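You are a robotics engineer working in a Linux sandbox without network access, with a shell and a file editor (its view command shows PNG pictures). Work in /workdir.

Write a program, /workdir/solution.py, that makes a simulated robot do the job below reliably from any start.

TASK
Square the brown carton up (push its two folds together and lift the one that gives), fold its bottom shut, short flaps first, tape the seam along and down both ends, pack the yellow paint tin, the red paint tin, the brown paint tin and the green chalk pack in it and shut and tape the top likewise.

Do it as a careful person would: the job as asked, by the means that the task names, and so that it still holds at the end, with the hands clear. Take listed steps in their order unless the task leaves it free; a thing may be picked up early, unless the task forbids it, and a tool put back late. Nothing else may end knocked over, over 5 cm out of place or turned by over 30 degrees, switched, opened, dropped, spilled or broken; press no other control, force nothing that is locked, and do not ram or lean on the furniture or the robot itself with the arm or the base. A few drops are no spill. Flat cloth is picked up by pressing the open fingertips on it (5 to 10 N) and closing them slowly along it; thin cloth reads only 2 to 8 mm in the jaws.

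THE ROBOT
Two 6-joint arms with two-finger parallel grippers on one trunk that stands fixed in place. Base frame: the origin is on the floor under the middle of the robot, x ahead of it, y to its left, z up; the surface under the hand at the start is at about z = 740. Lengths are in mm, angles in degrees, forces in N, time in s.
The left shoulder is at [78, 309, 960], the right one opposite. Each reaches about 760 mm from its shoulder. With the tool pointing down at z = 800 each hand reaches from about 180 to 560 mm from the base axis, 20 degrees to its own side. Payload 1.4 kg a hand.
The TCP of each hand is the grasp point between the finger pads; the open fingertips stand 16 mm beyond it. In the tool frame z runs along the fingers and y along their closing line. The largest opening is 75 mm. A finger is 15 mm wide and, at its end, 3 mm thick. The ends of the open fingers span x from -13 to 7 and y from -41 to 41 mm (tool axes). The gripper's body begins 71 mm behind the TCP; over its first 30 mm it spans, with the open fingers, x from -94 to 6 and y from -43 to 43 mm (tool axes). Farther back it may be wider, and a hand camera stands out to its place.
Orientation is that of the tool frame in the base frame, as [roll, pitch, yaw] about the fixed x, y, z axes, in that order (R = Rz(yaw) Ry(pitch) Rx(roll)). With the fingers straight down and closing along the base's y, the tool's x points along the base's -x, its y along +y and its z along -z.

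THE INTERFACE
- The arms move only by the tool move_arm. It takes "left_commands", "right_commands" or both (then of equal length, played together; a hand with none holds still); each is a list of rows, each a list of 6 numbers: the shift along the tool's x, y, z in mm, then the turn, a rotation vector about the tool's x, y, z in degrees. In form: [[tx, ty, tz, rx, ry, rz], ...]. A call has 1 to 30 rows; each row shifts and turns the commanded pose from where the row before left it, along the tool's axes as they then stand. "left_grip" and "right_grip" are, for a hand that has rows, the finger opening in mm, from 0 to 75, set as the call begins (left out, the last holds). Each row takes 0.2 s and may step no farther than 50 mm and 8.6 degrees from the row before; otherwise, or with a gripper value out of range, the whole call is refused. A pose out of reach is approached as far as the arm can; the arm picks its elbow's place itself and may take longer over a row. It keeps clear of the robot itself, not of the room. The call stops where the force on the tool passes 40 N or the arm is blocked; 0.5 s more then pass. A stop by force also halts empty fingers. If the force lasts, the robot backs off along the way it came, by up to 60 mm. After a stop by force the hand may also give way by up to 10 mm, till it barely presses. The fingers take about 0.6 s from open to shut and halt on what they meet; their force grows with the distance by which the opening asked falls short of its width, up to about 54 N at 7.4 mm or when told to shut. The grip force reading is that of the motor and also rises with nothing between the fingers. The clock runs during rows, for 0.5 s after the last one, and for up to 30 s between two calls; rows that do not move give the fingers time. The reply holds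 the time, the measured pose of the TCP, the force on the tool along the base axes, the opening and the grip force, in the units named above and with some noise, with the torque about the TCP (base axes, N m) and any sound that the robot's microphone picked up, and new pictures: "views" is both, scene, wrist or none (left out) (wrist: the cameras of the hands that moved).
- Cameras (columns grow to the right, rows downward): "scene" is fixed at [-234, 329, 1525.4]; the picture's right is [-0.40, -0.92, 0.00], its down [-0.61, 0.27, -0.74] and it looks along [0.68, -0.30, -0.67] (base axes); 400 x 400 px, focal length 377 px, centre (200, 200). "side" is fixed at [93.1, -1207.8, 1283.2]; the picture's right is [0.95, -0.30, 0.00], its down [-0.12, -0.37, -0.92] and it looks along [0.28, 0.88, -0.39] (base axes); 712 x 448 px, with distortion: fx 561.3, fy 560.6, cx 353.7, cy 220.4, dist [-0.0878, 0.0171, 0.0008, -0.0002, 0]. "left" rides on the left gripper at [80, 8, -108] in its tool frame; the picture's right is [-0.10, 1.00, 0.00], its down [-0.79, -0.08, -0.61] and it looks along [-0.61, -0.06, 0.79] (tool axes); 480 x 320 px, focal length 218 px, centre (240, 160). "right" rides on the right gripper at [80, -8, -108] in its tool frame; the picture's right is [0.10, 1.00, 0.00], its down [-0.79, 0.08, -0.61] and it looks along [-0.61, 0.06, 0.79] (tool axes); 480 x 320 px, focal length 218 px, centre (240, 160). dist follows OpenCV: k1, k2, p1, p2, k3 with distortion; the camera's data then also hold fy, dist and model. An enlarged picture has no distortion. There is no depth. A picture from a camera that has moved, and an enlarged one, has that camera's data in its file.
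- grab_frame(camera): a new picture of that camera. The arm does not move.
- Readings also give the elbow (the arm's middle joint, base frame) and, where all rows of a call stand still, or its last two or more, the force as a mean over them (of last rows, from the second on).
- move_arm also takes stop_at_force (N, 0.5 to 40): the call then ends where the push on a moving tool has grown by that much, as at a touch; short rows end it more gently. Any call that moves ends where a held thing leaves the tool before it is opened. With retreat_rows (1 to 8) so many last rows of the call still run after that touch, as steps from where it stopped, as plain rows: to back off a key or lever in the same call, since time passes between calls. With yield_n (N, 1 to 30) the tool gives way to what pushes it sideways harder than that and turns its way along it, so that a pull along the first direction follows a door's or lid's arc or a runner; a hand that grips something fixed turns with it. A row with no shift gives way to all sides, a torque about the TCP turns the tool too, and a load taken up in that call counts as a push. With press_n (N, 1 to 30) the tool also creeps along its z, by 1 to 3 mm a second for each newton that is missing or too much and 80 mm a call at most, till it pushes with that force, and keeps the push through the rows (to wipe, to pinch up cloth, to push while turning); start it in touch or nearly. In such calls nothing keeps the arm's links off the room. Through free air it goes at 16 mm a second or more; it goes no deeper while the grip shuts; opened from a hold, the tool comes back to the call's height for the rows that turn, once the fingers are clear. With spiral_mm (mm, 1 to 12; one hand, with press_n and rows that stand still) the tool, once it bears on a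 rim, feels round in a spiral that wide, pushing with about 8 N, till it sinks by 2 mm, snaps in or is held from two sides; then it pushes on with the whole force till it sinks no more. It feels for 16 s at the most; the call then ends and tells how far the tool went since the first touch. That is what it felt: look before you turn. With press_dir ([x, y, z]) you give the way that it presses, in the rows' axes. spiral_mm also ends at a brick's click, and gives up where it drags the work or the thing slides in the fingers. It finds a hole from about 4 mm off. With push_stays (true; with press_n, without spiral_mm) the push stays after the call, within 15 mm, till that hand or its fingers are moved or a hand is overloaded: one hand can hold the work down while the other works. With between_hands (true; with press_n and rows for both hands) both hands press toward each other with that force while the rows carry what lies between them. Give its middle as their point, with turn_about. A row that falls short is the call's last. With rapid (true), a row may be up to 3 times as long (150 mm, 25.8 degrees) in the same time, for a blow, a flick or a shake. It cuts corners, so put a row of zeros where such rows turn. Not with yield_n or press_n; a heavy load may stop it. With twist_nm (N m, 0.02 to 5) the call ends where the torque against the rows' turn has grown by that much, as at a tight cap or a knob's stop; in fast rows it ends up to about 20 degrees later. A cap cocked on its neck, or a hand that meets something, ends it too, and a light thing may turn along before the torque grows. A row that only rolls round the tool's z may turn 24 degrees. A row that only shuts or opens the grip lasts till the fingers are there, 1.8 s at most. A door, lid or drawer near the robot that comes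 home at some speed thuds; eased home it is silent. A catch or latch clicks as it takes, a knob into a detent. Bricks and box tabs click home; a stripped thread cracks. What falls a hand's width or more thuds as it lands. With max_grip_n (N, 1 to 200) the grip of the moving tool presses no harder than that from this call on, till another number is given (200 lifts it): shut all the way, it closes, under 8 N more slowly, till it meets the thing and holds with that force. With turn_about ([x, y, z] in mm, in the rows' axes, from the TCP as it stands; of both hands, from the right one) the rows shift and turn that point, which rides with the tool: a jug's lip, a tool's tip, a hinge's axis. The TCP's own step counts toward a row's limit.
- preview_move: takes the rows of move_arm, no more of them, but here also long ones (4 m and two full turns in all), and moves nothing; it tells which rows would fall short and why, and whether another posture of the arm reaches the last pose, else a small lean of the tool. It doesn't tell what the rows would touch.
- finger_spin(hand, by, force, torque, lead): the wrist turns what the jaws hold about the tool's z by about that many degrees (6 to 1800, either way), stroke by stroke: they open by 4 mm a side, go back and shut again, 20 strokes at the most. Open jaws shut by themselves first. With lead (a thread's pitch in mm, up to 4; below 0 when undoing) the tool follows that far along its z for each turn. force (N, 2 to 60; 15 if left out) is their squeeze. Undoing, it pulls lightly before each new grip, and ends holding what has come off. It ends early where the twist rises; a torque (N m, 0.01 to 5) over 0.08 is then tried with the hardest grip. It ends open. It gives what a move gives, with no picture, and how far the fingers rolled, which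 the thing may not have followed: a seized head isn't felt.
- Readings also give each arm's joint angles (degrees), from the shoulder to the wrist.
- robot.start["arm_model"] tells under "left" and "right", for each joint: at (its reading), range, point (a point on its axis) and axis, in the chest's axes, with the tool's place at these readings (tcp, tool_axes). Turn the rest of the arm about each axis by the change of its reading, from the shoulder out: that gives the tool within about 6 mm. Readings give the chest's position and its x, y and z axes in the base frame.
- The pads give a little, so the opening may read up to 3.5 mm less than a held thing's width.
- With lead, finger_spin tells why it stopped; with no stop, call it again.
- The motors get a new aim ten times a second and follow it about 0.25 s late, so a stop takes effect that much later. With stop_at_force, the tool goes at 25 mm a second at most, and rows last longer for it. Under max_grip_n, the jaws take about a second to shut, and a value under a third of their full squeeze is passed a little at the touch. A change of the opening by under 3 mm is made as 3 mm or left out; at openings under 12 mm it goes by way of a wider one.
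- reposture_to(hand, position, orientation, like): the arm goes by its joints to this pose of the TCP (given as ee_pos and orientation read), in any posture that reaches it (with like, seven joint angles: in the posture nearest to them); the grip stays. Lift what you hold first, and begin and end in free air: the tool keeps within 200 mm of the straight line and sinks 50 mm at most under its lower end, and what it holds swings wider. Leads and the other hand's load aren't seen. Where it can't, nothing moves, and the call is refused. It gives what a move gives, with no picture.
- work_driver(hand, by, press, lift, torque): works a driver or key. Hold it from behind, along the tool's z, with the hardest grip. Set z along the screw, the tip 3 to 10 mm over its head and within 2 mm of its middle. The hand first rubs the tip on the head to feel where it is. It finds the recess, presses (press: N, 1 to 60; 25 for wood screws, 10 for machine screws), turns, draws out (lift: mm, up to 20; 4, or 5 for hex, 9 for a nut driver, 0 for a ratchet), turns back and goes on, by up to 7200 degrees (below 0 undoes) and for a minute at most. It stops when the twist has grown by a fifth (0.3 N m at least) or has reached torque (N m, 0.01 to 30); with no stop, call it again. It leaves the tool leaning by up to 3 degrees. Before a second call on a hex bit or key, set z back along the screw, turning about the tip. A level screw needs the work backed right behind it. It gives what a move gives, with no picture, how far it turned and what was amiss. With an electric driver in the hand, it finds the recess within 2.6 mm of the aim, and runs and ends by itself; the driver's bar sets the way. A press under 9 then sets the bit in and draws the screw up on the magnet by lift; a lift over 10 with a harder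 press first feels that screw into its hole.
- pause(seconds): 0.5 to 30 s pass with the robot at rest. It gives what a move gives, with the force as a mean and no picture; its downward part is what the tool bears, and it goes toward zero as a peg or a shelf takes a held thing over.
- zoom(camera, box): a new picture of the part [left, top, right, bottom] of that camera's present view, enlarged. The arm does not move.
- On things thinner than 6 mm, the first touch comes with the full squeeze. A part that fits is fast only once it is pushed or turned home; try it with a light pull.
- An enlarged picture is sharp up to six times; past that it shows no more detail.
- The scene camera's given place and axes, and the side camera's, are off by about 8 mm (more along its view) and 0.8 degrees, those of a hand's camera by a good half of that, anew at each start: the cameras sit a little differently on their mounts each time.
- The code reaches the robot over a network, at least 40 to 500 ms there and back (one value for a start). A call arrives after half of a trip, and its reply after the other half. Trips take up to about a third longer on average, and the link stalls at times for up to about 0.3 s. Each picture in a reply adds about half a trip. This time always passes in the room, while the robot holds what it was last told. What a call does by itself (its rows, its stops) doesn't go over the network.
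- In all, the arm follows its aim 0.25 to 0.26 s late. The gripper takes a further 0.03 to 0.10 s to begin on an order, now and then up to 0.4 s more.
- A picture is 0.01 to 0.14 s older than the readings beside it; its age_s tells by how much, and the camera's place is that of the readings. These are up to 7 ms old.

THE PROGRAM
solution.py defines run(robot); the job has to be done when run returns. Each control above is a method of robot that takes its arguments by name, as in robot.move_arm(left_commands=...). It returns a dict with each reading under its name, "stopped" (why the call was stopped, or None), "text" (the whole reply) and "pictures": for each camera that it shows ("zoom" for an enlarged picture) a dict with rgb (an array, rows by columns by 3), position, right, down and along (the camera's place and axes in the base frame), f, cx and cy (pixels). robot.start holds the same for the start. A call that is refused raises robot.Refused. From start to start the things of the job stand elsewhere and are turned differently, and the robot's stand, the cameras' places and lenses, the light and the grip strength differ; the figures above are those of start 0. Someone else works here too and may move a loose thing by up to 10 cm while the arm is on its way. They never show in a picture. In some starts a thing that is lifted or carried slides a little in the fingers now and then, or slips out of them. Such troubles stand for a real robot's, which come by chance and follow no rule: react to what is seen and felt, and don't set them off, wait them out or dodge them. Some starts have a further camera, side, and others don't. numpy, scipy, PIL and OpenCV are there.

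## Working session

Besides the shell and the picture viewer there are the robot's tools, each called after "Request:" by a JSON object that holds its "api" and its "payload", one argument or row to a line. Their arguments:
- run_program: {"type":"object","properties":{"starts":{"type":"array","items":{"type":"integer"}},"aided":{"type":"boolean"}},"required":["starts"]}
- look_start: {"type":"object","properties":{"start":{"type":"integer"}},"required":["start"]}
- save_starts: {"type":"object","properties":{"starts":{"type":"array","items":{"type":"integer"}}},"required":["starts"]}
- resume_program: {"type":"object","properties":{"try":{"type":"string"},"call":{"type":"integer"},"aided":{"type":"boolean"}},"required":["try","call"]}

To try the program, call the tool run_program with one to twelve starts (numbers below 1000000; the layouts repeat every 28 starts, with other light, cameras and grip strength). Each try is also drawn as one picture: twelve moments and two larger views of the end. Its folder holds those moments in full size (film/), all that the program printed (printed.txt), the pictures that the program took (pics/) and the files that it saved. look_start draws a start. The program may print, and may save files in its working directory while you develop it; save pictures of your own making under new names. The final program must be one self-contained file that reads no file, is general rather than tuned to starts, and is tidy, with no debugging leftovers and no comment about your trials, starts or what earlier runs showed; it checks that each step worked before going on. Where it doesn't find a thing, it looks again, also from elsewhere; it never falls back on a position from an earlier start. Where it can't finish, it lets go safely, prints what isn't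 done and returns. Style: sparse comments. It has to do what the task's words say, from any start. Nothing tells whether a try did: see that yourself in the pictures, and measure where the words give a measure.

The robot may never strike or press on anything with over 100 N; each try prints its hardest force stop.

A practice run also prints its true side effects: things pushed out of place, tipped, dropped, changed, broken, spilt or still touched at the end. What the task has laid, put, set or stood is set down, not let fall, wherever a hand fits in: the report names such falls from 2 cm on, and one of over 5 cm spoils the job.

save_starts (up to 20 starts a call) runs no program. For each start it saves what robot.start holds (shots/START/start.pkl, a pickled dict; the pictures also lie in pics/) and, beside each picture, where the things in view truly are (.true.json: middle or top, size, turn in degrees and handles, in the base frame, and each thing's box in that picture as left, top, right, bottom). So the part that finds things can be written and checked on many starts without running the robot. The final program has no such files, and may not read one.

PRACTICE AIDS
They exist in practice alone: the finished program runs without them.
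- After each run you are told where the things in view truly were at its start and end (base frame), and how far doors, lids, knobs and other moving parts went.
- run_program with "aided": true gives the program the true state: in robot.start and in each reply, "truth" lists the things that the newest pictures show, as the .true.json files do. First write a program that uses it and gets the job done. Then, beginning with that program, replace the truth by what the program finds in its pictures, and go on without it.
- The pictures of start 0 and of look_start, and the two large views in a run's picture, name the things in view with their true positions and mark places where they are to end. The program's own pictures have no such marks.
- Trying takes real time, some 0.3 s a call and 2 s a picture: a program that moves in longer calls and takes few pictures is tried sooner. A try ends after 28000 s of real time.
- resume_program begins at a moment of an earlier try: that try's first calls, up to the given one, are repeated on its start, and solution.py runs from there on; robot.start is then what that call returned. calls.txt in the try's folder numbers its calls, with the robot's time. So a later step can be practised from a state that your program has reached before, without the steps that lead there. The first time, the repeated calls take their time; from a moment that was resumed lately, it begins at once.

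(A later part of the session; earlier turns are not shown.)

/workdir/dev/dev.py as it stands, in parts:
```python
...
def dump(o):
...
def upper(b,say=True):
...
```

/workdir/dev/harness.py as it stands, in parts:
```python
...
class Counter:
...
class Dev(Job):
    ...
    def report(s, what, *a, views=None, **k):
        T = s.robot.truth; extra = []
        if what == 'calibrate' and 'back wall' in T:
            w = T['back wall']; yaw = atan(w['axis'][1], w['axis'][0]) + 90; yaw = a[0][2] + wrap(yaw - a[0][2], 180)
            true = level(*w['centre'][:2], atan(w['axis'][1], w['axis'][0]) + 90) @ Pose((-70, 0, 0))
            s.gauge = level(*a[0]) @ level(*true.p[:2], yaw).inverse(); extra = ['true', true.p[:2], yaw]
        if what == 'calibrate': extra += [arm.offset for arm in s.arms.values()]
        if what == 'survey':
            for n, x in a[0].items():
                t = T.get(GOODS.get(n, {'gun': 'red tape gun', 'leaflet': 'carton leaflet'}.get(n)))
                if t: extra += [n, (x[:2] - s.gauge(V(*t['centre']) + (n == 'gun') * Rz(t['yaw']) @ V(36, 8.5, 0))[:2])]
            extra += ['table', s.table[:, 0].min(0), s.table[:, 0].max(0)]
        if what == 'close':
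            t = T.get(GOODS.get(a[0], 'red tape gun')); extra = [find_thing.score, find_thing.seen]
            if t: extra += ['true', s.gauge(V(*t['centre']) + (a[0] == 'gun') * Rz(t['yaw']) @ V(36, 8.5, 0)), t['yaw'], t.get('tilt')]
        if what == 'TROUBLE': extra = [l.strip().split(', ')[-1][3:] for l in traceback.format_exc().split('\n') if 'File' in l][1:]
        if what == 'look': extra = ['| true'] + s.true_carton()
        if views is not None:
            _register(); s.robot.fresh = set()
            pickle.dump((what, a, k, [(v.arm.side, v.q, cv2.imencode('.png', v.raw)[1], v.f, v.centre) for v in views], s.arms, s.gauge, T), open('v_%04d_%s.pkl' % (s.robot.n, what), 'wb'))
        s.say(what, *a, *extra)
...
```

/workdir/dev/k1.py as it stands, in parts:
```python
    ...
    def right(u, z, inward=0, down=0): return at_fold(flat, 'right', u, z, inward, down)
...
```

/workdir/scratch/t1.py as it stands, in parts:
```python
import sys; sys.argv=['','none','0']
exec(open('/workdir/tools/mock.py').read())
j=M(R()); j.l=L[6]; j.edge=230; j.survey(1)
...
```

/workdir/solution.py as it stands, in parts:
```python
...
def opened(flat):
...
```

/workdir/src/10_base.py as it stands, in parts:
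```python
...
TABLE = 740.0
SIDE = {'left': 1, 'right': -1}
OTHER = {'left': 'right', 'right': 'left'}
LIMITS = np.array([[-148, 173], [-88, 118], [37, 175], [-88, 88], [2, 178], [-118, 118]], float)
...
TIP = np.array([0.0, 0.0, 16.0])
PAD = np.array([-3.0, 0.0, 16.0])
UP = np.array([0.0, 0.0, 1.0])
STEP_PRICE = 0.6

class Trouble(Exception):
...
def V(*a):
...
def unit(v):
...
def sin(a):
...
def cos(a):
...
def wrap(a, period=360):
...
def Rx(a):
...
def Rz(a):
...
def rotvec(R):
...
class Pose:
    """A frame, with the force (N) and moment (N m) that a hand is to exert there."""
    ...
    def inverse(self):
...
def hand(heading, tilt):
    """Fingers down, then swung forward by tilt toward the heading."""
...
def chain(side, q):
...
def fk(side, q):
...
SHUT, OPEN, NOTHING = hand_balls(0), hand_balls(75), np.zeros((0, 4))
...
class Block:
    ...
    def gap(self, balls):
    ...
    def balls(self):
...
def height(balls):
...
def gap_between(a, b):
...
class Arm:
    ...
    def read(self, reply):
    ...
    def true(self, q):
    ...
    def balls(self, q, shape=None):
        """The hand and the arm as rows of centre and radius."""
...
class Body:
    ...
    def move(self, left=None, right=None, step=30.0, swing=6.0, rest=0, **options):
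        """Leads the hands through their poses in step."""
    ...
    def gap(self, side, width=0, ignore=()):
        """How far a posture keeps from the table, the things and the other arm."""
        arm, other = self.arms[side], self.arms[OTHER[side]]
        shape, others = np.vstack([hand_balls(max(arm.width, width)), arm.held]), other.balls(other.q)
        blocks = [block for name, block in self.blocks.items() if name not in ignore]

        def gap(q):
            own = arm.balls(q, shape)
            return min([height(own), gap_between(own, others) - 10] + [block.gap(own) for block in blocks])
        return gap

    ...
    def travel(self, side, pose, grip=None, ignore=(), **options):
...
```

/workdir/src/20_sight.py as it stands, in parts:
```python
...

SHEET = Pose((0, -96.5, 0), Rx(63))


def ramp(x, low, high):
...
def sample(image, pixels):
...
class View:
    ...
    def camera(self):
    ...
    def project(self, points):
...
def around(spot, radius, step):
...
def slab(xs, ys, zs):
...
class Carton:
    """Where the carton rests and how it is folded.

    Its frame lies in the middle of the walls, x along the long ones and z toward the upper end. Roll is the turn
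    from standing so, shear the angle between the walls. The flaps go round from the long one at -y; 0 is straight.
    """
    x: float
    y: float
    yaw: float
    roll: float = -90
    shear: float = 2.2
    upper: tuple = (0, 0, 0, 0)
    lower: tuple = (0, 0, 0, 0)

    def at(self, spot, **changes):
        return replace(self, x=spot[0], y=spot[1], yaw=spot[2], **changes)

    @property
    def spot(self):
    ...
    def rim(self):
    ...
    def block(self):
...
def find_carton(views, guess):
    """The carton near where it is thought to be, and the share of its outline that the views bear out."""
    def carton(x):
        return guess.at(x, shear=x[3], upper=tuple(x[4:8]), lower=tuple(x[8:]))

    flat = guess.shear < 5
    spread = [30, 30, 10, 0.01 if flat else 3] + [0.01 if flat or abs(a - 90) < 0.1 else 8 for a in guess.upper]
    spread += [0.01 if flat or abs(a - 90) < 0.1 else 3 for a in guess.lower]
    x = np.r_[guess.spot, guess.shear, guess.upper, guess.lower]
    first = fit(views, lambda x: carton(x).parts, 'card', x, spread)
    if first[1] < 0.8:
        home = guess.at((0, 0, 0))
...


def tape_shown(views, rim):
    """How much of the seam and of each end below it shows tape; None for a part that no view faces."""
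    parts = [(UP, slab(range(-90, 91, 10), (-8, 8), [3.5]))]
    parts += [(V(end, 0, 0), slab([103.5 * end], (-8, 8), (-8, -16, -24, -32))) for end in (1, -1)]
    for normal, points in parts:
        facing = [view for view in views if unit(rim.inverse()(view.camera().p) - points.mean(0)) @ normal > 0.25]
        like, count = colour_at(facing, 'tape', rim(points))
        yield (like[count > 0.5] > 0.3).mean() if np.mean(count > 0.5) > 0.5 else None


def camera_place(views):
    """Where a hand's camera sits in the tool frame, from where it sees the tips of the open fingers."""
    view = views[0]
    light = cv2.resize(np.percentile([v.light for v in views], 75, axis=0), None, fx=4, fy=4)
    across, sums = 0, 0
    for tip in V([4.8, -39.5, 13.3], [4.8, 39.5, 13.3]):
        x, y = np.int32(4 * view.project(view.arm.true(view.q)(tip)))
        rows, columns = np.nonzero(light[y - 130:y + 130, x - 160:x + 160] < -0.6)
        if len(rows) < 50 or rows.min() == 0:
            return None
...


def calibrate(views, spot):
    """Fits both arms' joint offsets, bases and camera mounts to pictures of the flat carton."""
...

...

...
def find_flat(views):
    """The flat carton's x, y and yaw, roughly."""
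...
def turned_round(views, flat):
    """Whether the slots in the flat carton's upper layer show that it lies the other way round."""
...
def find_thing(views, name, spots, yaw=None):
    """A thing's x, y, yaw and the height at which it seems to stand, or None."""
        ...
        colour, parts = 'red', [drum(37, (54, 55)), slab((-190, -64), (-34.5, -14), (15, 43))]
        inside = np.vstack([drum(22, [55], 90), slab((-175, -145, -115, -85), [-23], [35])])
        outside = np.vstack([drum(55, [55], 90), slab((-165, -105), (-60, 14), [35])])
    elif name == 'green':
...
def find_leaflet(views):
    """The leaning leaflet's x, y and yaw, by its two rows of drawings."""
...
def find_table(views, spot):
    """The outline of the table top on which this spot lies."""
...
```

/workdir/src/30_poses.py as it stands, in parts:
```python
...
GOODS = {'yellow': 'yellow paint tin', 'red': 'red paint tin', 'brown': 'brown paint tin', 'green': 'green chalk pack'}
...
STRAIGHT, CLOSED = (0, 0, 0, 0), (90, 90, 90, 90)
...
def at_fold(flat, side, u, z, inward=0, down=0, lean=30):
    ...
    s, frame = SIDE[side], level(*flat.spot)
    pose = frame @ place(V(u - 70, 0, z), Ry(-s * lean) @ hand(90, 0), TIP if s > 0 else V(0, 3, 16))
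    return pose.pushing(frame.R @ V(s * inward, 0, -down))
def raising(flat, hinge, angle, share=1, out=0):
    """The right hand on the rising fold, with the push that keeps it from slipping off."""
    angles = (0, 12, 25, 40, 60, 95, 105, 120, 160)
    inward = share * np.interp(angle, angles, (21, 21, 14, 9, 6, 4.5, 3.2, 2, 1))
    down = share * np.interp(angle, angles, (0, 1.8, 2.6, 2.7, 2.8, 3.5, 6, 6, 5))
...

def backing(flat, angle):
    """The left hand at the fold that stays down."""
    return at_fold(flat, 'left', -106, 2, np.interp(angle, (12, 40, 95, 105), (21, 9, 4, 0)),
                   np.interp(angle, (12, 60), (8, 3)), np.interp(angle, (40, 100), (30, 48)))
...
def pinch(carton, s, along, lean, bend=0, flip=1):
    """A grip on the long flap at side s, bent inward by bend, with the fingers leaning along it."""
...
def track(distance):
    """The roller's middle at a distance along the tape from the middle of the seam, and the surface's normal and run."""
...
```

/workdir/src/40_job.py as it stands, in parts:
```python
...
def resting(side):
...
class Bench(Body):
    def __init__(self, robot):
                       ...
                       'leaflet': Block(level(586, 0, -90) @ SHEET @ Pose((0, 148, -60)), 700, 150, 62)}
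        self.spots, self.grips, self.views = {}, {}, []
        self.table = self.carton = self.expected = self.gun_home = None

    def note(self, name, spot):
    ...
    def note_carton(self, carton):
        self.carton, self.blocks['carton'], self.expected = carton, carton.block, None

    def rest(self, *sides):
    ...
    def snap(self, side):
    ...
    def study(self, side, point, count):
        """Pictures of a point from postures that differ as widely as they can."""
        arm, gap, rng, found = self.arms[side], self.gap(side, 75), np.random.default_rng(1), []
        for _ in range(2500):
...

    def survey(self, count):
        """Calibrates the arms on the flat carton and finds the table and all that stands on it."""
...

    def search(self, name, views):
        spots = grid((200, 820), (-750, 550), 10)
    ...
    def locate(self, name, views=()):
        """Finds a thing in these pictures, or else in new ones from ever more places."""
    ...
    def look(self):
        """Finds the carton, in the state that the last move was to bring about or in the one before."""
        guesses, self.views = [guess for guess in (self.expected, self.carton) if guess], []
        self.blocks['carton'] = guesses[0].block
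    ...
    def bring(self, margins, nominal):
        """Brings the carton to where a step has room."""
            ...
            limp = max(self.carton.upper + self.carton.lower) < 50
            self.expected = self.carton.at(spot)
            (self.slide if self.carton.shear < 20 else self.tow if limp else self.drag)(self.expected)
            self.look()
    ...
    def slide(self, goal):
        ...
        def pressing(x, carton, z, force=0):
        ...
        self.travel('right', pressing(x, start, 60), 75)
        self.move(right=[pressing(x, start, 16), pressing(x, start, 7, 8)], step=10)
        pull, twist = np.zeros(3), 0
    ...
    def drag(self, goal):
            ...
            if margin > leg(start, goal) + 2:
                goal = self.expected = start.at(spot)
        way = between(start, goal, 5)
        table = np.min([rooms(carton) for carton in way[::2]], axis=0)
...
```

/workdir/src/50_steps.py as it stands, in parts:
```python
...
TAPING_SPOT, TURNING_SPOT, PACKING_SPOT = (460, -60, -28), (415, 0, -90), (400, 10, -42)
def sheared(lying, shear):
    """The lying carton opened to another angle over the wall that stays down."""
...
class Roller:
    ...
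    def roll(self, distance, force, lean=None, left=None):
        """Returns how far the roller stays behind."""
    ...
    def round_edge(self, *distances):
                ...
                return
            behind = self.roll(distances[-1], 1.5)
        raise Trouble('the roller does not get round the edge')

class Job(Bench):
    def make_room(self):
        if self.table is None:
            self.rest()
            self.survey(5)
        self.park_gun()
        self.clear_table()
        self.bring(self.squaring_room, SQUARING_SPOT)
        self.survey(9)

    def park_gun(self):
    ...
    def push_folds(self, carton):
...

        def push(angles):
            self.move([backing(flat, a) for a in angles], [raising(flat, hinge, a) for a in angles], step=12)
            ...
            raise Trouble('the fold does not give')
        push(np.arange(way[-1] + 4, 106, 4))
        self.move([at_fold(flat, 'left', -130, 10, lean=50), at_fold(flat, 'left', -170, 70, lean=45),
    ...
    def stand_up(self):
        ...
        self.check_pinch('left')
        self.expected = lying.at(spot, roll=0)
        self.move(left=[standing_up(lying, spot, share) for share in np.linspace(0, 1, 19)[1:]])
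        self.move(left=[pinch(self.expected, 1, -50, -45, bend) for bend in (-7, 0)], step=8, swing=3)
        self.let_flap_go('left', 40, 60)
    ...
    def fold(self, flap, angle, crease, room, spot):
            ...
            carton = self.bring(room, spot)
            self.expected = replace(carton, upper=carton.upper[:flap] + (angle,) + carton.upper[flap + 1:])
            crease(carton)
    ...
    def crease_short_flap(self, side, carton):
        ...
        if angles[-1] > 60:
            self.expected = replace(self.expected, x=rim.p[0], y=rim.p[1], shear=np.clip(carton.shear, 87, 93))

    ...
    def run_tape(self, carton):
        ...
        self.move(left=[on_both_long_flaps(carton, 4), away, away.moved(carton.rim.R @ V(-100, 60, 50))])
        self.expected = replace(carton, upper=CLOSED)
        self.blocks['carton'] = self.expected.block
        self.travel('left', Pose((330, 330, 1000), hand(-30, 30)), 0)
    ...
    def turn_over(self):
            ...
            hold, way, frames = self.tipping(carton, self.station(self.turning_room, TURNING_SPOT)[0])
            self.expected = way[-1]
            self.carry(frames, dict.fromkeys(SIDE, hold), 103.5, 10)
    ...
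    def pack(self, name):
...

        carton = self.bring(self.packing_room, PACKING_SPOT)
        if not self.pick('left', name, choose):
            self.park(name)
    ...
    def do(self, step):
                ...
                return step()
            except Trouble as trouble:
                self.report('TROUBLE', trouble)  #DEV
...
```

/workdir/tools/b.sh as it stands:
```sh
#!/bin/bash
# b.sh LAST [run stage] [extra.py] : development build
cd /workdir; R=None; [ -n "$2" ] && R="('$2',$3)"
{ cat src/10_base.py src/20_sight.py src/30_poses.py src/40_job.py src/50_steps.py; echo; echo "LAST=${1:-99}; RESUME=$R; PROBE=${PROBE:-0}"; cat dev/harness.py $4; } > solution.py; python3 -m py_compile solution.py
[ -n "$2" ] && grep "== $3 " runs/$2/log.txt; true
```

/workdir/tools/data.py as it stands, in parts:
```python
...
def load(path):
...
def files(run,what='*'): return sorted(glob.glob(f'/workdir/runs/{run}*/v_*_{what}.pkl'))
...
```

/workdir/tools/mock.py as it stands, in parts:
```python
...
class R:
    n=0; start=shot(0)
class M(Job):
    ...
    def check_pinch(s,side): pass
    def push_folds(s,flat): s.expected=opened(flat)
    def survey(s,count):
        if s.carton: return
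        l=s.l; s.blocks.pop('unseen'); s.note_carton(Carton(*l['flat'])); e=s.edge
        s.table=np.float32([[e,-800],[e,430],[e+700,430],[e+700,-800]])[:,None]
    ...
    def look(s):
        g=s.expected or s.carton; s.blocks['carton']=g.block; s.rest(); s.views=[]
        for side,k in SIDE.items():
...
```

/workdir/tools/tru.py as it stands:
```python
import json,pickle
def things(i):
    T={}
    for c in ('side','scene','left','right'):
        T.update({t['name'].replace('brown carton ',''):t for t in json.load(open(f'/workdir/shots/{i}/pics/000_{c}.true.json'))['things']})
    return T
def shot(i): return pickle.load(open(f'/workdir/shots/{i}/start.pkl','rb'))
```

View /workdir/scratch/a.png

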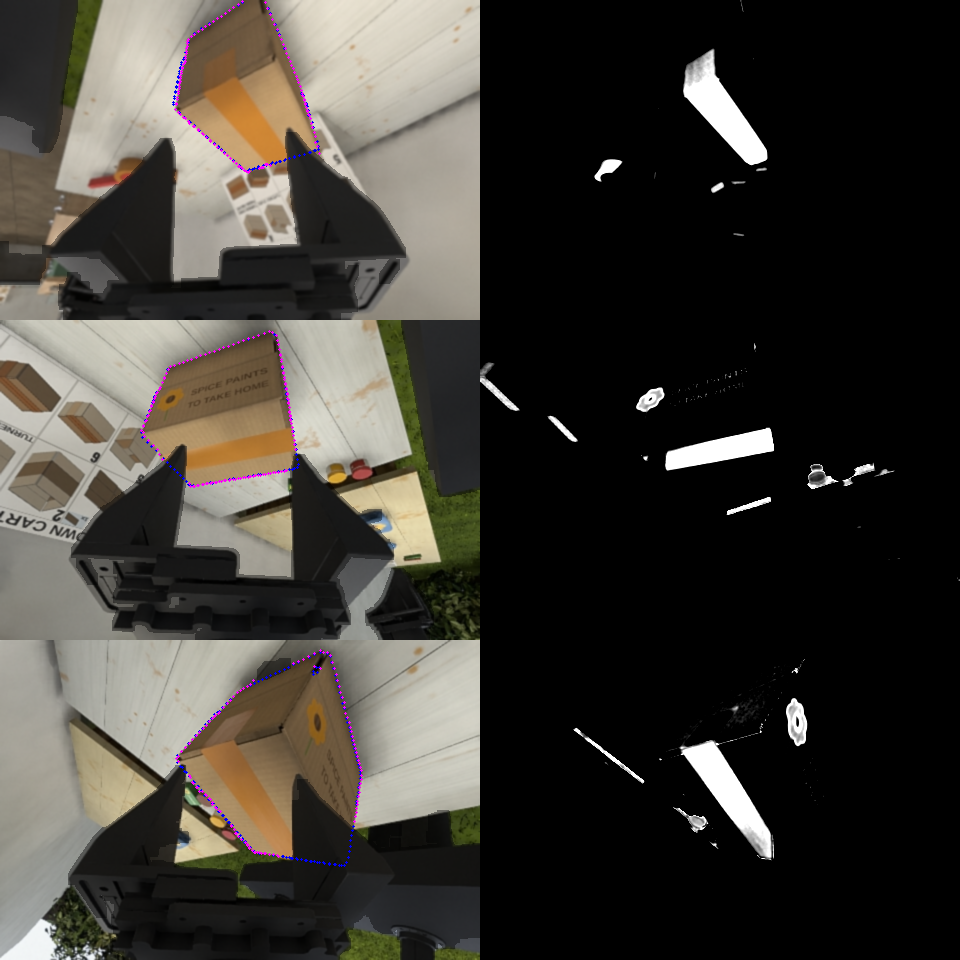

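```bash
cd /workdir; python3 - <<'E'
def sub(p,*pairs):
    s=open(p).read()
    for a,b in pairs:
        assert s.count(a)==1,(p,a,s.count(a))
        s=s.replace(a,b)
    open(p,'w').write(s)
open('tools/ed.py','w').write('''def sub(p,*pairs):
    p='/workdir/'+p; s=open(p).read()
    for a,b in pairs:
        assert s.count(a)==1,(p,a,s.count(a))
        s=s.replace(a,b)
    open(p,'w').write(s)
def between(p,a,b,new):
    p='/workdir/'+p; s=open(p).read(); i=s.index(a); j=s.index(b,i) if b else len(s)
    open(p,'w').write(s[:i]+new+s[j:])
''')
exec(open('tools/ed.py').read())
sub('src/10_base.py',("PAD = np.array([-3.0, 0.0, 16.0])\n","PAD = np.array([-3.0, 0.0, 16.0])\nEDGE = np.array([0.0, 3.0, 16.0])\n"))
sub('src/20_sight.py',("    shear: float = 2.2","    shear: float = FLAT"),("SHEET = Pose((0, -96.5, 0), Rx(63))\n","SHEET = Pose((0, -96.5, 0), Rx(63))\nFLAT = 2.2\n"),
 ("    spread = [30, 30, 10, 0.01 if flat else 3] +","    spread = [30, 30, 10, 0.01 if flat else 12 if guess.shear < 60 else 3] +"),
 ("slab((-175, -145, -115, -85), [-23], [35])])","slab((-180, -145, -110, -74), [-23], [35])])"),
 ("slab((-165, -105), (-60, 14), [35])])","slab((-165, -105), (-60, 14), [35]), slab((-203, -52), [-23], [35])])"))
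between('src/20_sight.py',"def tape_shown(","def camera_place(",'''def tape_shown(views, rim):
    """How much of the seam and of each end below it differs from the card on both sides; None where no view tells."""
    parts = [(UP, slab(range(-90, 91, 10), [0], [3.5]))]
    parts += [(V(end, 0, 0), slab([103.5 * end], [0], range(-8, -37, -4))) for end in (1, -1)]
    for normal, line in parts:
        points, shares = rim(line + V(-42, -7, 7, 42)[:, None, None] * (0, 1, 0)), []
        for view in views:
            pixels = view.project(points)
            shown = sample(view.shown, pixels).min(0) > 0.9
            if shown.mean() > 0.5 and unit(rim.inverse()(view.camera().p) - line.mean(0)) @ normal > 0.25:
                tone = np.log(sample(view.rgb, pixels) + 4)
                contrast = np.linalg.norm(tone[1:3] - (tone[0] + tone[3]) / 2, axis=2).min(0)
                tape_shown.contrast.append(np.percentile(contrast[shown], (10, 50)).round(2).tolist())  #DEV
                shares.append(np.mean(contrast[shown] > 0.13))
        yield max(shares, default=None)
tape_shown.contrast = []  #DEV


''')
sub('src/30_poses.py',("TIP if s > 0 else V(0, 3, 16))","TIP if s > 0 else EDGE)"),
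 ("(21, 21, 14, 9, 6, 4.5, 3.2, 2, 1))","(24, 24, 14, 9, 6, 4.5, 3.2, 2, 1))"),
 ("def backing(flat, angle):","def backing(flat, angle, share=1):"),
 ("-106, 2, np.interp(angle, (12, 40, 95, 105), (21, 9, 4, 0)),","-106, 2, share * np.interp(angle, (12, 40, 95, 105), (24, 9, 4, 0)),"))
between('src/50_steps.py',"        def push(angles):","        push(np.arange(way[-1] + 4, 106, 4))",'''        def push(angles, share=1):
            """Returns how much farther apart the fingertips are than the folds should be."""
            self.move([backing(flat, a, share) for a in angles], [raising(flat, hinge, a, share) for a in angles], step=12)
            span = np.linalg.norm(self.left.pose(TIP) - self.right.pose(EDGE))
            self.report('span', angles[-1], span - np.hypot(193 + 140 * cos(angles[-1]), 140 * sin(angles[-1])))  #DEV
            return span - np.hypot(193 + 140 * cos(angles[-1]), 140 * sin(angles[-1]))

        self.expected = [sheared(flat, shear) for shear in (85, 50, 25)]
        if abs(push([first], 0.3)) > 16:
            raise Trouble('the fingers are not on the folds')
        way = np.linspace(first, first + 36, 10)
        if push(way) > 10:
            push(way[::-1])
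            raise Trouble('the fold does not give')
''')
sub('src/50_steps.py',("        self.expected = lying.at(spot, roll=0)\n","        standing = lying.at(spot, roll=0)\n        self.expected = [standing]\n"),
 ("pinch(self.expected, 1, -50, -45, bend)","pinch(standing, 1, -50, -45, bend)"),
 ("self.expected = replace(carton, upper=carton.upper[:flap] + (angle,) + carton.upper[flap + 1:])","self.expected = [replace(carton, upper=carton.upper[:flap] + (angle,) + carton.upper[flap + 1:])]"),
 ("self.expected = replace(self.expected, x=rim.p[0], y=rim.p[1], shear=np.clip(carton.shear, 87, 93))","self.expected = [replace(self.expected[0], x=rim.p[0], y=rim.p[1], shear=np.clip(carton.shear, 87, 93))]"),
 ("        self.expected = replace(carton, upper=CLOSED)\n        self.blocks['carton'] = self.expected.block","        self.expected = [replace(carton, upper=CLOSED)]\n        self.blocks['carton'] = self.expected[0].block"),
 ("self.expected = way[-1]","self.expected = way[-1:]"),
 ("""            self.survey(5)
""","""            self.survey()
"""),("        self.survey(9)\n","        self.calibrate(self.glances(), self.carton.spot, 9)\n"))
sub('src/40_job.py',("        self.spots, self.grips, self.views = {}, {}, []\n        self.table = self.carton = self.expected = self.gun_home = None","        self.spots, self.grips, self.views, self.expected = {}, {}, [], []\n        self.table = self.carton = self.gun_home = None"),
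 ("carton, carton.block, None","carton, carton.block, []"),
 ("[guess for guess in (self.expected, self.carton) if guess], []","self.expected + [self.carton], []"),
 ("""            self.expected = self.carton.at(spot)
            (self.slide if self.carton.shear < 20 else self.tow if limp else self.drag)(self.expected)""","""            self.expected = [self.carton.at(spot)]
            (self.slide if self.carton.roll == -90 else self.tow if limp else self.drag)(self.carton.at(spot))"""),
 ("                goal = self.expected = start.at(spot)\n","                goal = start.at(spot)\n                self.expected = [goal]\n"),
 ("self.move(right=[pressing(x, start, 16), pressing(x, start, 7, 8)], step=10)","self.move(right=pressing(x, start, 20), step=15)\n        self.move(right=pressing(x, start, 7, 8), step=6)"))
between('src/40_job.py',"    def survey(self, count):","    def search(self, name, views):",'''    def glances(self):
        """Pictures of the whole table from high above it."""
        views = []
        for side, s in SIDE.items():
            for pose in (resting(side), Pose((400, 280 * s, 1120), hand(0, 28)),
                         Pose((350, 240 * s, 1080), hand(-10 * s, 18) @ Rz(80 * s))):
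                self.travel(side, pose, 75, rest=2)
                views.append(self.snap(side))
            self.rest(side)
        return views

    def calibrate(self, views, flat, count):
        """Calibrates the arms on the flat carton, by these pictures and so many more from each hand."""
        for side in SIDE:
            views += self.study(side, V(*flat[:2], TABLE), count)
        flat, seen = fit_arms(views, flat)
        self.report('calibrate', flat, seen, views=views)  #DEV
        for arm in self.arms.values():
            arm.aim = arm.true(arm.q_aim)
        if seen < 0.6:
            raise Trouble('the flat carton does not look as it should')
        self.note_carton(Carton(*flat[:2], wrap(flat[2] + 180 * turned_round(views, flat) + 90) - 90))

    def survey(self):
        """Finds the table and all that stands on it."""
        views = self.glances()
        flat = find_flat(views)
        if flat is None:
            for side, s in SIDE.items():
                views += self.study(side, V(450, 150 * s, TABLE), 3)
            flat = find_flat(views)
        if flat is None:
            raise Trouble('the flat carton is not to be seen')
        self.calibrate(views, flat, 5)
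        self.table = find_table(views, V(*flat[:2], TABLE))
        leaflet = find_leaflet(views)
        if leaflet is not None:
            self.note('leaflet', leaflet)
        for name in ('gun', *GOODS):
            self.locate(name, views)
        del self.blocks['unseen']
        self.report('survey', self.spots)  #DEV

''')
sub('src/20_sight.py',("def calibrate(views, spot):","def fit_arms(views, spot):"))
sub('src/50_steps.py',("        if self.table is None:\n","        if 'unseen' in self.blocks:\n"))
E
cat > dev/k3.py <<'E'
def run(robot):
    job = Dev(Counter(robot)); job.rest(); rng = np.random.default_rng(0); out = []
    for side in SIDE:
        arm = job.arms[side]; n = 0
        while n < 170:
            q = rng.uniform(*(np.clip(LIMITS, [[-110], [-80], [40], [-85], [5], [-115]], [[110], [100], [172], [85], [175], [115]]).T))
            p = fk(side, q).p
            if p[0] < 0 or p[0] > 300 or p[2] < 780 or p[2] > 1150: continue
            n += 1; poses = [fk(side, arm.q + (q - arm.q) * k / 30) for k in range(1, 31)]
            last, rows = arm.command, []
            for b in poses:
                st = last.inverse() @ b; rows.append(np.r_[st.p, rotvec(st.R)].tolist()); last = b
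            try: r = robot.preview_move(**{side + '_commands': rows})
            except Exception as e: print('ERR', e); continue
            out.append((side, arm.q, q, r['text']))
    pickle.dump(out, open('self.pkl', 'wb'))
E
tools/b.sh 0 "" "" dev/k3.py; cat > scratch/t.py <<'E'
exec(open('/workdir/tools/data.py').read())
for f in files('100','tape')+files('09','tape'):
    a,k,vs,g,T=load(f); print(f,list(tape_shown(vs,a[1].rim)),tape_shown.contrast); tape_shown.contrast=[]
for f in files('100_start2','look')[-4:]:
    a,k,vs,g,T=load(f); print(f,list(tape_shown(vs,a[0].rim)),tape_shown.contrast); tape_shown.contrast=[]
errs=[]
for f in files('100','close'):
    a,k,vs,g,T=load(f)
    if a[0]!='gun': continue
    t=T['red tape gun']; true=g(V(*t['centre'])+Rz(t['yaw'])@V(36,8.5,0))
    old=a[1]
    if np.hypot(*(old[:2]-true[:2]))>26: continue
    x=find_thing(vs,'gun',around(old,20,5),old[2])
    errs.append((round(np.hypot(*(x[:2]-true[:2])),1),round(find_thing.seen,2),round(float(find_thing.score),2)) if x is not None else (99,0,0))
print(len(errs),sorted(errs)[-8:],min(e[1] for e in errs),min(e[2] for e in errs))
E
python3 scratch/t.py | sed 's/np.float64//g'
```

```text
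/workdir/runs/100_start4/v_0811_tape.pkl [(1.0), (1.0), (1.0)] [[0.65, 0.73], [0.63, 0.66], [0.46, 0.51], [0.22, 0.23]]
/workdir/runs/100_start2/v_0675_look.pkl [(1.0), None, (0.0)] [[0.08, 0.16], [1.18, 1.75], [0.01, 0.01]]
/workdir/runs/100_start2/v_0757_look.pkl [(0.8421052631578947), None, None] [[0.1, 0.22], [0.03, 1.71]]
/workdir/runs/100_start2/v_0763_look.pkl [(1.0), None, None] [[0.13, 0.21], [1.4, 1.76], [0.03, 0.09], [1.05, 1.37]]
/workdir/runs/100_start2/v_0779_look.pkl [(1.0), None, (0.0)] [[0.09, 0.15], [1.2, 1.77], [0.02, 0.02]]
74 [((5.8), (0.93), 0.62), ((5.9), (0.87), 0.62), ((5.9), (0.92), 0.62), ((6.0), (0.84), 0.62), ((6.0), (0.92), 0.62), ((6.0), (0.92), 0.62), ((6.0), (0.93), 0.62), ((6.3), (0.95), 0.8)] 0.83 0.5
```

Request:
{"api": "run_program", "payload": {
  "starts": [6]
}}

```text
start 6: the program ran to its end; ended at 28 s after 342 calls; force stops 0; side effects: none; picture: runs/107_start6/film.png
truly, at the start (base frame, mm): brown carton middle [420.0, -60.0, 742.0], turned -90.0 degrees; yellow paint tin middle [457.0, 199.0, 759.0], turned 2.0 degrees; brown carton inside top [375.0, -60.0, 813.0], turned -90.0 degrees; red paint tin middle [604.0, 130.0, 759.0], turned -175.0 degrees; brown paint tin middle [474.0, 302.0, 759.0], turned -159.0 degrees; green chalk pack middle [342.0, 296.0, 753.0], turned -70.0 degrees; brown carton left bottom flap middle [338.0, -30.0, 748.0], turned to 0.0 degrees (shut 90.0, open 0.0); brown carton front bottom flap middle [334.0, -60.0, 742.0], turned to 0.0 degrees (shut 90.0, open 0.0); brown carton left wall middle [420.0, -30.0, 748.0], turned to 2.0 degrees (shut 90.0, open 0.0); brown carton back bottom flap middle [334.0, -200.0, 751.0], turned to 0.0 degrees (shut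 90.0, open 0.0); brown carton right bottom flap middle [338.0, -230.0, 744.0], turned to -0.0 degrees (shut 90.0, open 0.0); brown carton back wall middle [420.0, -200.0, 751.0], turned to 178.0 degrees (shut 90.0, open 0.0); brown carton left top flap middle [502.0, -30.0, 748.0], turned to 0.0 degrees (shut 90.0, open 0.0); brown carton front top flap middle [506.0, -60.0, 742.0], turned to 0.0 degrees (shut 90.0, open 0.0); brown carton right wall middle [420.0, -230.0, 744.0], turned to 2.0 degrees (shut 90.0, open 0.0); brown carton back top flap middle [506.0, -200.0, 751.0], turned to 0.0 degrees (shut 90.0, open 0.0)
truly, at the end (base frame, mm): brown carton middle [420.0, -60.0, 742.0], turned -90.0 degrees; yellow paint tin middle [457.0, 199.0, 759.0], turned 2.0 degrees; brown carton inside top [375.0, -60.0, 813.0], turned -90.0 degrees; red paint tin middle [604.0, 130.0, 759.0], turned -175.0 degrees; brown paint tin middle [474.0, 302.0, 759.0], turned -159.0 degrees; green chalk pack middle [342.0, 296.0, 753.0], turned -70.0 degrees; red tape gun middle [454.0, -456.0, 769.0], turned 10.0 degrees; brown carton right bottom flap middle [338.0, -230.0, 744.0], turned to -0.0 degrees (shut 90.0, open 0.0); brown carton back bottom flap middle [334.0, -200.0, 751.0], turned to 0.0 degrees (shut 90.0, open 0.0); brown carton right wall middle [420.0, -230.0, 744.0], turned to 2.0 degrees (shut 90.0, open 0.0); brown carton back wall middle [420.0, -200.0, 751.0], turned to 178.0 degrees (shut 90.0, open 0.0); brown carton right top flap middle [502.0, -230.0, 744.0], turned to -0.0 degrees (shut 90.0, open 0.0); brown carton back top flap middle [506.0, -200.0, 751.0], turned to 0.0 degrees (shut 90.0, open 0.0); brown carton front bottom flap middle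 [334.0, -60.0, 742.0], turned to 0.0 degrees (shut 90.0, open 0.0)
truly, parts that move: brown carton left bottom flap turns from 90 (shut) to 0 (open) degrees: 0 at the start, 0 to 0 on the way, 0 at the end; brown carton front bottom flap turns from 90 (shut) to 0 (open) degrees: 0 at the start, 0 to 0 on the way, 0 at the end; brown carton left wall turns from 90 (shut) to 0 (open) degrees: 2 at the start, 2 to 2 on the way, 2 at the end; brown carton back bottom flap turns from 90 (shut) to 0 (open) degrees: 0 at the start, 0 to 0 on the way, 0 at the end; brown carton right bottom flap turns from 90 (shut) to 0 (open) degrees: -0 at the start, -0 to -0 on the way, -0 at the end; brown carton back wall turns from 90 (shut) to 0 (open) degrees: 178 at the start, 178 to 178 on the way, 178 at the end; brown carton left top flap turns from 90 (shut) to 0 (open) degrees: 0 at the start, 0 to 0 on the way, 0 at the end; brown carton front top flap turns from 90 (shut) to 0 (open) degrees: 0 at the start, 0 to 0 on the way, 0 at the end
```

```bash
cd /workdir; cat > scratch/t.py <<'E'
exec(open('/workdir/tools/data.py').read())
import re,collections
D=pickle.load(open('/workdir/runs/107_start6/self.pkl','rb'))
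print([d[3][:260] for d in D if 'body' in d[3]][:2])
print(collections.Counter(re.sub(r'[\d.]+','N',d[3])[:70] for d in D).most_common(6))
E
python3 scratch/t.py
```

```text
["left hand would fall short: row 29, 30 (row 29: the arm would meet the robot's body; short by 4.0 mm and 6.0 degrees; no clear posture reaches the last pose from here; it does with the tool turned by [1.0, 1.0, -15.0] degrees about the base axes)", "left hand would fall short: row 12, 13, 14, 15, 16, 17, 18, 19, 20, 21, 22, 23, 24, 25, 26, 27, 28, 29, 30 (row 12: the arm would meet the robot's body; short by 21.0 mm and 5.0 degrees; no clear posture reaches the last pose from here)"]
[('every row is in reach', 182), ('right hand would fall short: row N, N, N, N, N, N, N, N, N, N, N, N, N', 24), ('left hand would fall short: row N, N, N, N, N, N, N, N, N, N, N, N, N,', 15), ('left hand would fall short: row N, N (row N: the arm would meet the ro', 9), ('right hand would fall short: row N, N, N, N (row N: the arm would meet', 9), ('left hand would fall short: row N, N, N, N, N, N (row N: the arm would', 7)]
```

```bash
cd /workdir; cat > scratch/t.py <<'E'
exec(open('/workdir/tools/data.py').read())
import re,collections
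D=pickle.load(open('/workdir/runs/107_start6/self.pkl','rb'))
from tru import shot
B=Bench(type('R',(),{'start':shot(6)})())
B.blocks.pop('unseen'); B.blocks.pop('leaflet')
def feats(side,q):
    a=B.arms[side]; b=a.balls(q,OPEN); h=b[:len(OPEN)]; p=chain(side,q)[1]
    col=Block(Pose((60,300*SIDE[side],930)),0,0,50).gap(h)
    up=gap_between(h,np.c_[np.linspace(p[1],p[2],8),np.zeros(8)])
    pole=Block(Pose((-100,0,1200)),0,0,400).gap(b)
    return col,up,B.blocks['stand'].gap(b),gap_between(b,B.arms[OTHER[side]].balls(B.arms[OTHER[side]].q))
bad,good=[],[]
for side,q0,q,t in D:
    m=re.search(r'\(row (\d+): ([^;]*);',t); k=int(m[1]) if m else 31
    if m and 'body' in m[2]: bad.append(feats(side,q0+(q-q0)*k/30))
    good+=[feats(side,q0+(q-q0)*j/30) for j in range(max(1,k-8),k)]
bad,good=V(*bad),V(*good)
print(len(bad)); rest=bad[(bad[:,2]>20)&(bad[:,3]>25)]
print(len(rest)); print(rest[np.argsort(np.minimum(rest[:,0],rest[:,1]))][::2].round().astype(int).tolist())
print('stand',np.percentile(bad[np.minimum(bad[:,0],bad[:,1])>90][:,2],(0,25,50,75,90,100)))
print(np.percentile(good,(0,1,5),axis=0))
E
python3 scratch/t.py
```

```text
Traceback (most recent call last):
  File "/workdir/scratch/t.py", line 4, in <module>
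    from tru import shot
ModuleNotFoundError: No module named 'tru'
```

```bash
cd /workdir; PYTHONPATH=tools python3 scratch/t.py
```

```text
Traceback (most recent call last):
  File "/workdir/scratch/t.py", line 1, in <module>
    exec(open('/workdir/tools/data.py').read())
    ~~~~^^^^^^^^^^^^^^^^^^^^^^^^^^^^^^^^^^^^^^^
  File "<string>", line 2, in <module>
  File "all.py", line 6, in <module>
    B.blocks.pop('unseen'); B.blocks.pop('leaflet')
    ^^^^^^^^^^
ModuleNotFoundError: No module named 'cv2'
```

```bash
cd /workdir; PYTHONPATH=tools:$PYTHONPATH python3 scratch/t.py
```

```text
151
21
[[32, 17, 90, 277], [36, 28, 37, 266], [31, 36, 113, 369], [33, 34, 66, 133], [36, 34, 90, 345], [46, 38, 40, 193], [58, 41, 34, 84], [47, 45, 32, 366], [57, 48, 59, 220], [140, 98, 20, 576], [262, 200, 91, 29]]
stand [-47.1 -26.4 -16.   -6.4   5.6  91.4]
[[ 36.5  21.5 -48.6 -68.3]
 [ 52.3  39.3 -26.8 -45.1]
 [ 71.2  56.1 -10.7 -18. ]]
```

```bash
cd /workdir; python3 - <<'E'
exec(open('tools/ed.py').read())
sub('src/10_base.py',("""            return min([height(own), gap_between(own, others) - 10] + [block.gap(own) for block in blocks])""",
"""            upper_arm = np.linspace((60, 300 * SIDE[side], 930, 42), (*own[-4, :3], 42), 7)
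            return min([height(own), gap_between(own, others) - 10, gap_between(own[:len(shape)], upper_arm)] +
                       [block.gap(own) for block in blocks])"""),
 ('"""How far a posture keeps from the table, the things and the other arm."""','"""How far a posture keeps from the table, the things and the robot itself."""'))
sub('src/40_job.py',("arm, gap, rng, found = self.arms[side], self.gap(side, 75), np.random.default_rng(1), []","arm, gap, rng, found = self.arms[side], self.gap(side, 75), self.rng, []"),
 ("        self.table = self.carton = self.gun_home = None\n","        self.table = self.carton = self.gun_home = None\n        self.rng = np.random.default_rng(1)\n"))
sub('src/50_steps.py',("""                return
            behind = self.roll(distances[-1], 1.5)""","""                return
            self.shift += min(behind / 4, 5) * track(distances[-1])[1]
            behind = self.roll(distances[-1], 1.5)"""),
 ("""        carton = self.bring(self.packing_room, PACKING_SPOT)
""","""        if name not in self.spots:
            return
        carton = self.bring(self.packing_room, PACKING_SPOT)
"""),("            except Trouble as trouble:","            except (Trouble, self.robot.Refused) as trouble:"))
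sub('tools/mock.py',("    def survey(s,count):\n        if s.carton: return\n","    def glances(s): return []\n    def calibrate(s,*a): pass\n    def survey(s):\n"),("s.expected=opened(flat)","s.expected=[sheared(flat,85)]"),("g=s.expected or s.carton;","g=(s.expected+[s.carton])[0];"),("n=0; start=shot(0)","n=0; start=shot(0); Refused=KeyError"))
sub('dev/harness.py',("        if what == 'look': extra","        if what == 'tape': extra = [tape_shown.contrast]; tape_shown.contrast = []\n        if what == 'look': extra"))
E
python3 tools/mock.py low 15 2 7; tools/b.sh 99
```

```text
start 2Traceback (most recent call last):
  File "/workdir/tools/mock.py", line 56, in <module>
    try: step()
         ~~~~^^
  File "all.py", line 1489, in make_room
  File "all.py", line 1314, in bring
  File "all.py", line 1305, in station
  File "all.py", line 142, in nearest
  File "all.py", line 126, in best_of
  File "all.py", line 140, in priced
  File "all.py", line 140, in <genexpr>
  File "all.py", line 1302, in all_margins
  File "all.py", line 1519, in squaring_room
  File "all.py", line 856, in at_fold
  File "all.py", line 109, in place
ValueError: matmul: Input operand 1 has a mismatch in its core dimension 0, with gufunc signature (n?,k),(k,m?)->(n?,m?) (size 28 is different from 3)
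```

```bash
cd /workdir; ls; wc -l src/*.py tools/* dev/*; grep -n "EDGE" tools/mock.py src/*.py dev/*.py
```

```text
__pycache__
dev
pics
runs
scratch
shots
solution.py
src
start0
tools
   446 src/10_base.py
   356 src/20_sight.py
   151 src/30_poses.py
   477 src/40_job.py
   384 src/50_steps.py
     5 tools/b.sh
    43 tools/calfit.py
    35 tools/calfit2.py
    20 tools/data.py
     9 tools/ed.py
    23 tools/geo.py
    22 tools/lay.py
    58 tools/mock.py
    16 tools/mont.py
     7 tools/over.py
     6 tools/tops.py
     7 tools/tru.py
    59 tools/ut.py
     4 tools/v.sh
    77 dev/dev.py
    16 dev/e1.py
    23 dev/e10.py
    23 dev/e11.py
    21 dev/e12.py
    18 dev/e13.py
    17 dev/e14.py
    17 dev/e15.py
     9 dev/e2.py
    12 dev/e3.py
    24 dev/e4.py
    15 dev/e5.py
    20 dev/e6.py
     7 dev/e7.py
    17 dev/e8.py
    21 dev/e9.py
    25 dev/f1.py
    14 dev/f10.py
    21 dev/f11.py
    30 dev/f2.py
    20 dev/f3.py
    23 dev/f4.py
    31 dev/f5.py
    28 dev/f6.py
    21 dev/f7.py
    23 dev/f8.py
    13 dev/f9.py
    16 dev/g1.py
    15 dev/g2.py
    13 dev/g3.py
     5 dev/g4.py
    14 dev/g5.py
     9 dev/g6.py
    12 dev/h1.py
     8 dev/h2.py
    14 dev/h3.py
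    26 dev/h4.py
     8 dev/h5.py
    91 dev/harness.py
     7 dev/i1.py
     4 dev/i2.py
     6 dev/i3.py
     8 dev/i4.py
    34 dev/j1.py
    33 dev/k1.py
    15 dev/k2.py
    16 dev/k3.py
    25 dev/kin.py
    60 dev/lib0.py
    56 dev/lib1.py
   101 dev/lib2.py
    48 dev/lib3.py
   136 dev/lib4.py
  3494 total
tools/mock.py:6:EDGE=[170,230,240,385,230,220,230,200,240,220,320,240,220,190,310,320,330,175,200,330,215,335,250,300,290,235,235,285]
tools/mock.py:53:    j=M(R()); j.l=L[i]; j.edge=EDGE[i]; t=time.time(); print('start',i)
src/10_base.py:18:EDGE = np.array([0.0, 3.0, 16.0])
src/30_poses.py:54:    pose = frame @ place(V(u - 70, 0, z), Ry(-s * lean) @ hand(90, 0), TIP if s > 0 else EDGE)
src/50_steps.py:107:            span = np.linalg.norm(self.left.pose(TIP) - self.right.pose(EDGE))
src/50_steps.py:135:        z = crease = self.right.pose(EDGE)[2] - TABLE + 3 + 140 * sin(angle)
src/50_steps.py:138:            miss = self.right.pose(EDGE)[2] - TABLE - crease
dev/f6.py:5:    EDGE=V(0,3,16)
dev/f6.py:7:    def R(u,z,F=0,N=0,lean=30): return place(C(u,0,z),Rx(lean)@DOWN,EDGE).pushing(U@V(-F,0,-N))
dev/f6.py:10:    zt=ci(b.right.pose(EDGE))[2]-3
dev/f6.py:14:    u0=ci(b.right.pose(EDGE))[0]+7; z0=zt+11.5-5
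dev/f6.py:25:        b.truth(); print('   fold',ci(b.right.pose(EDGE)))
```

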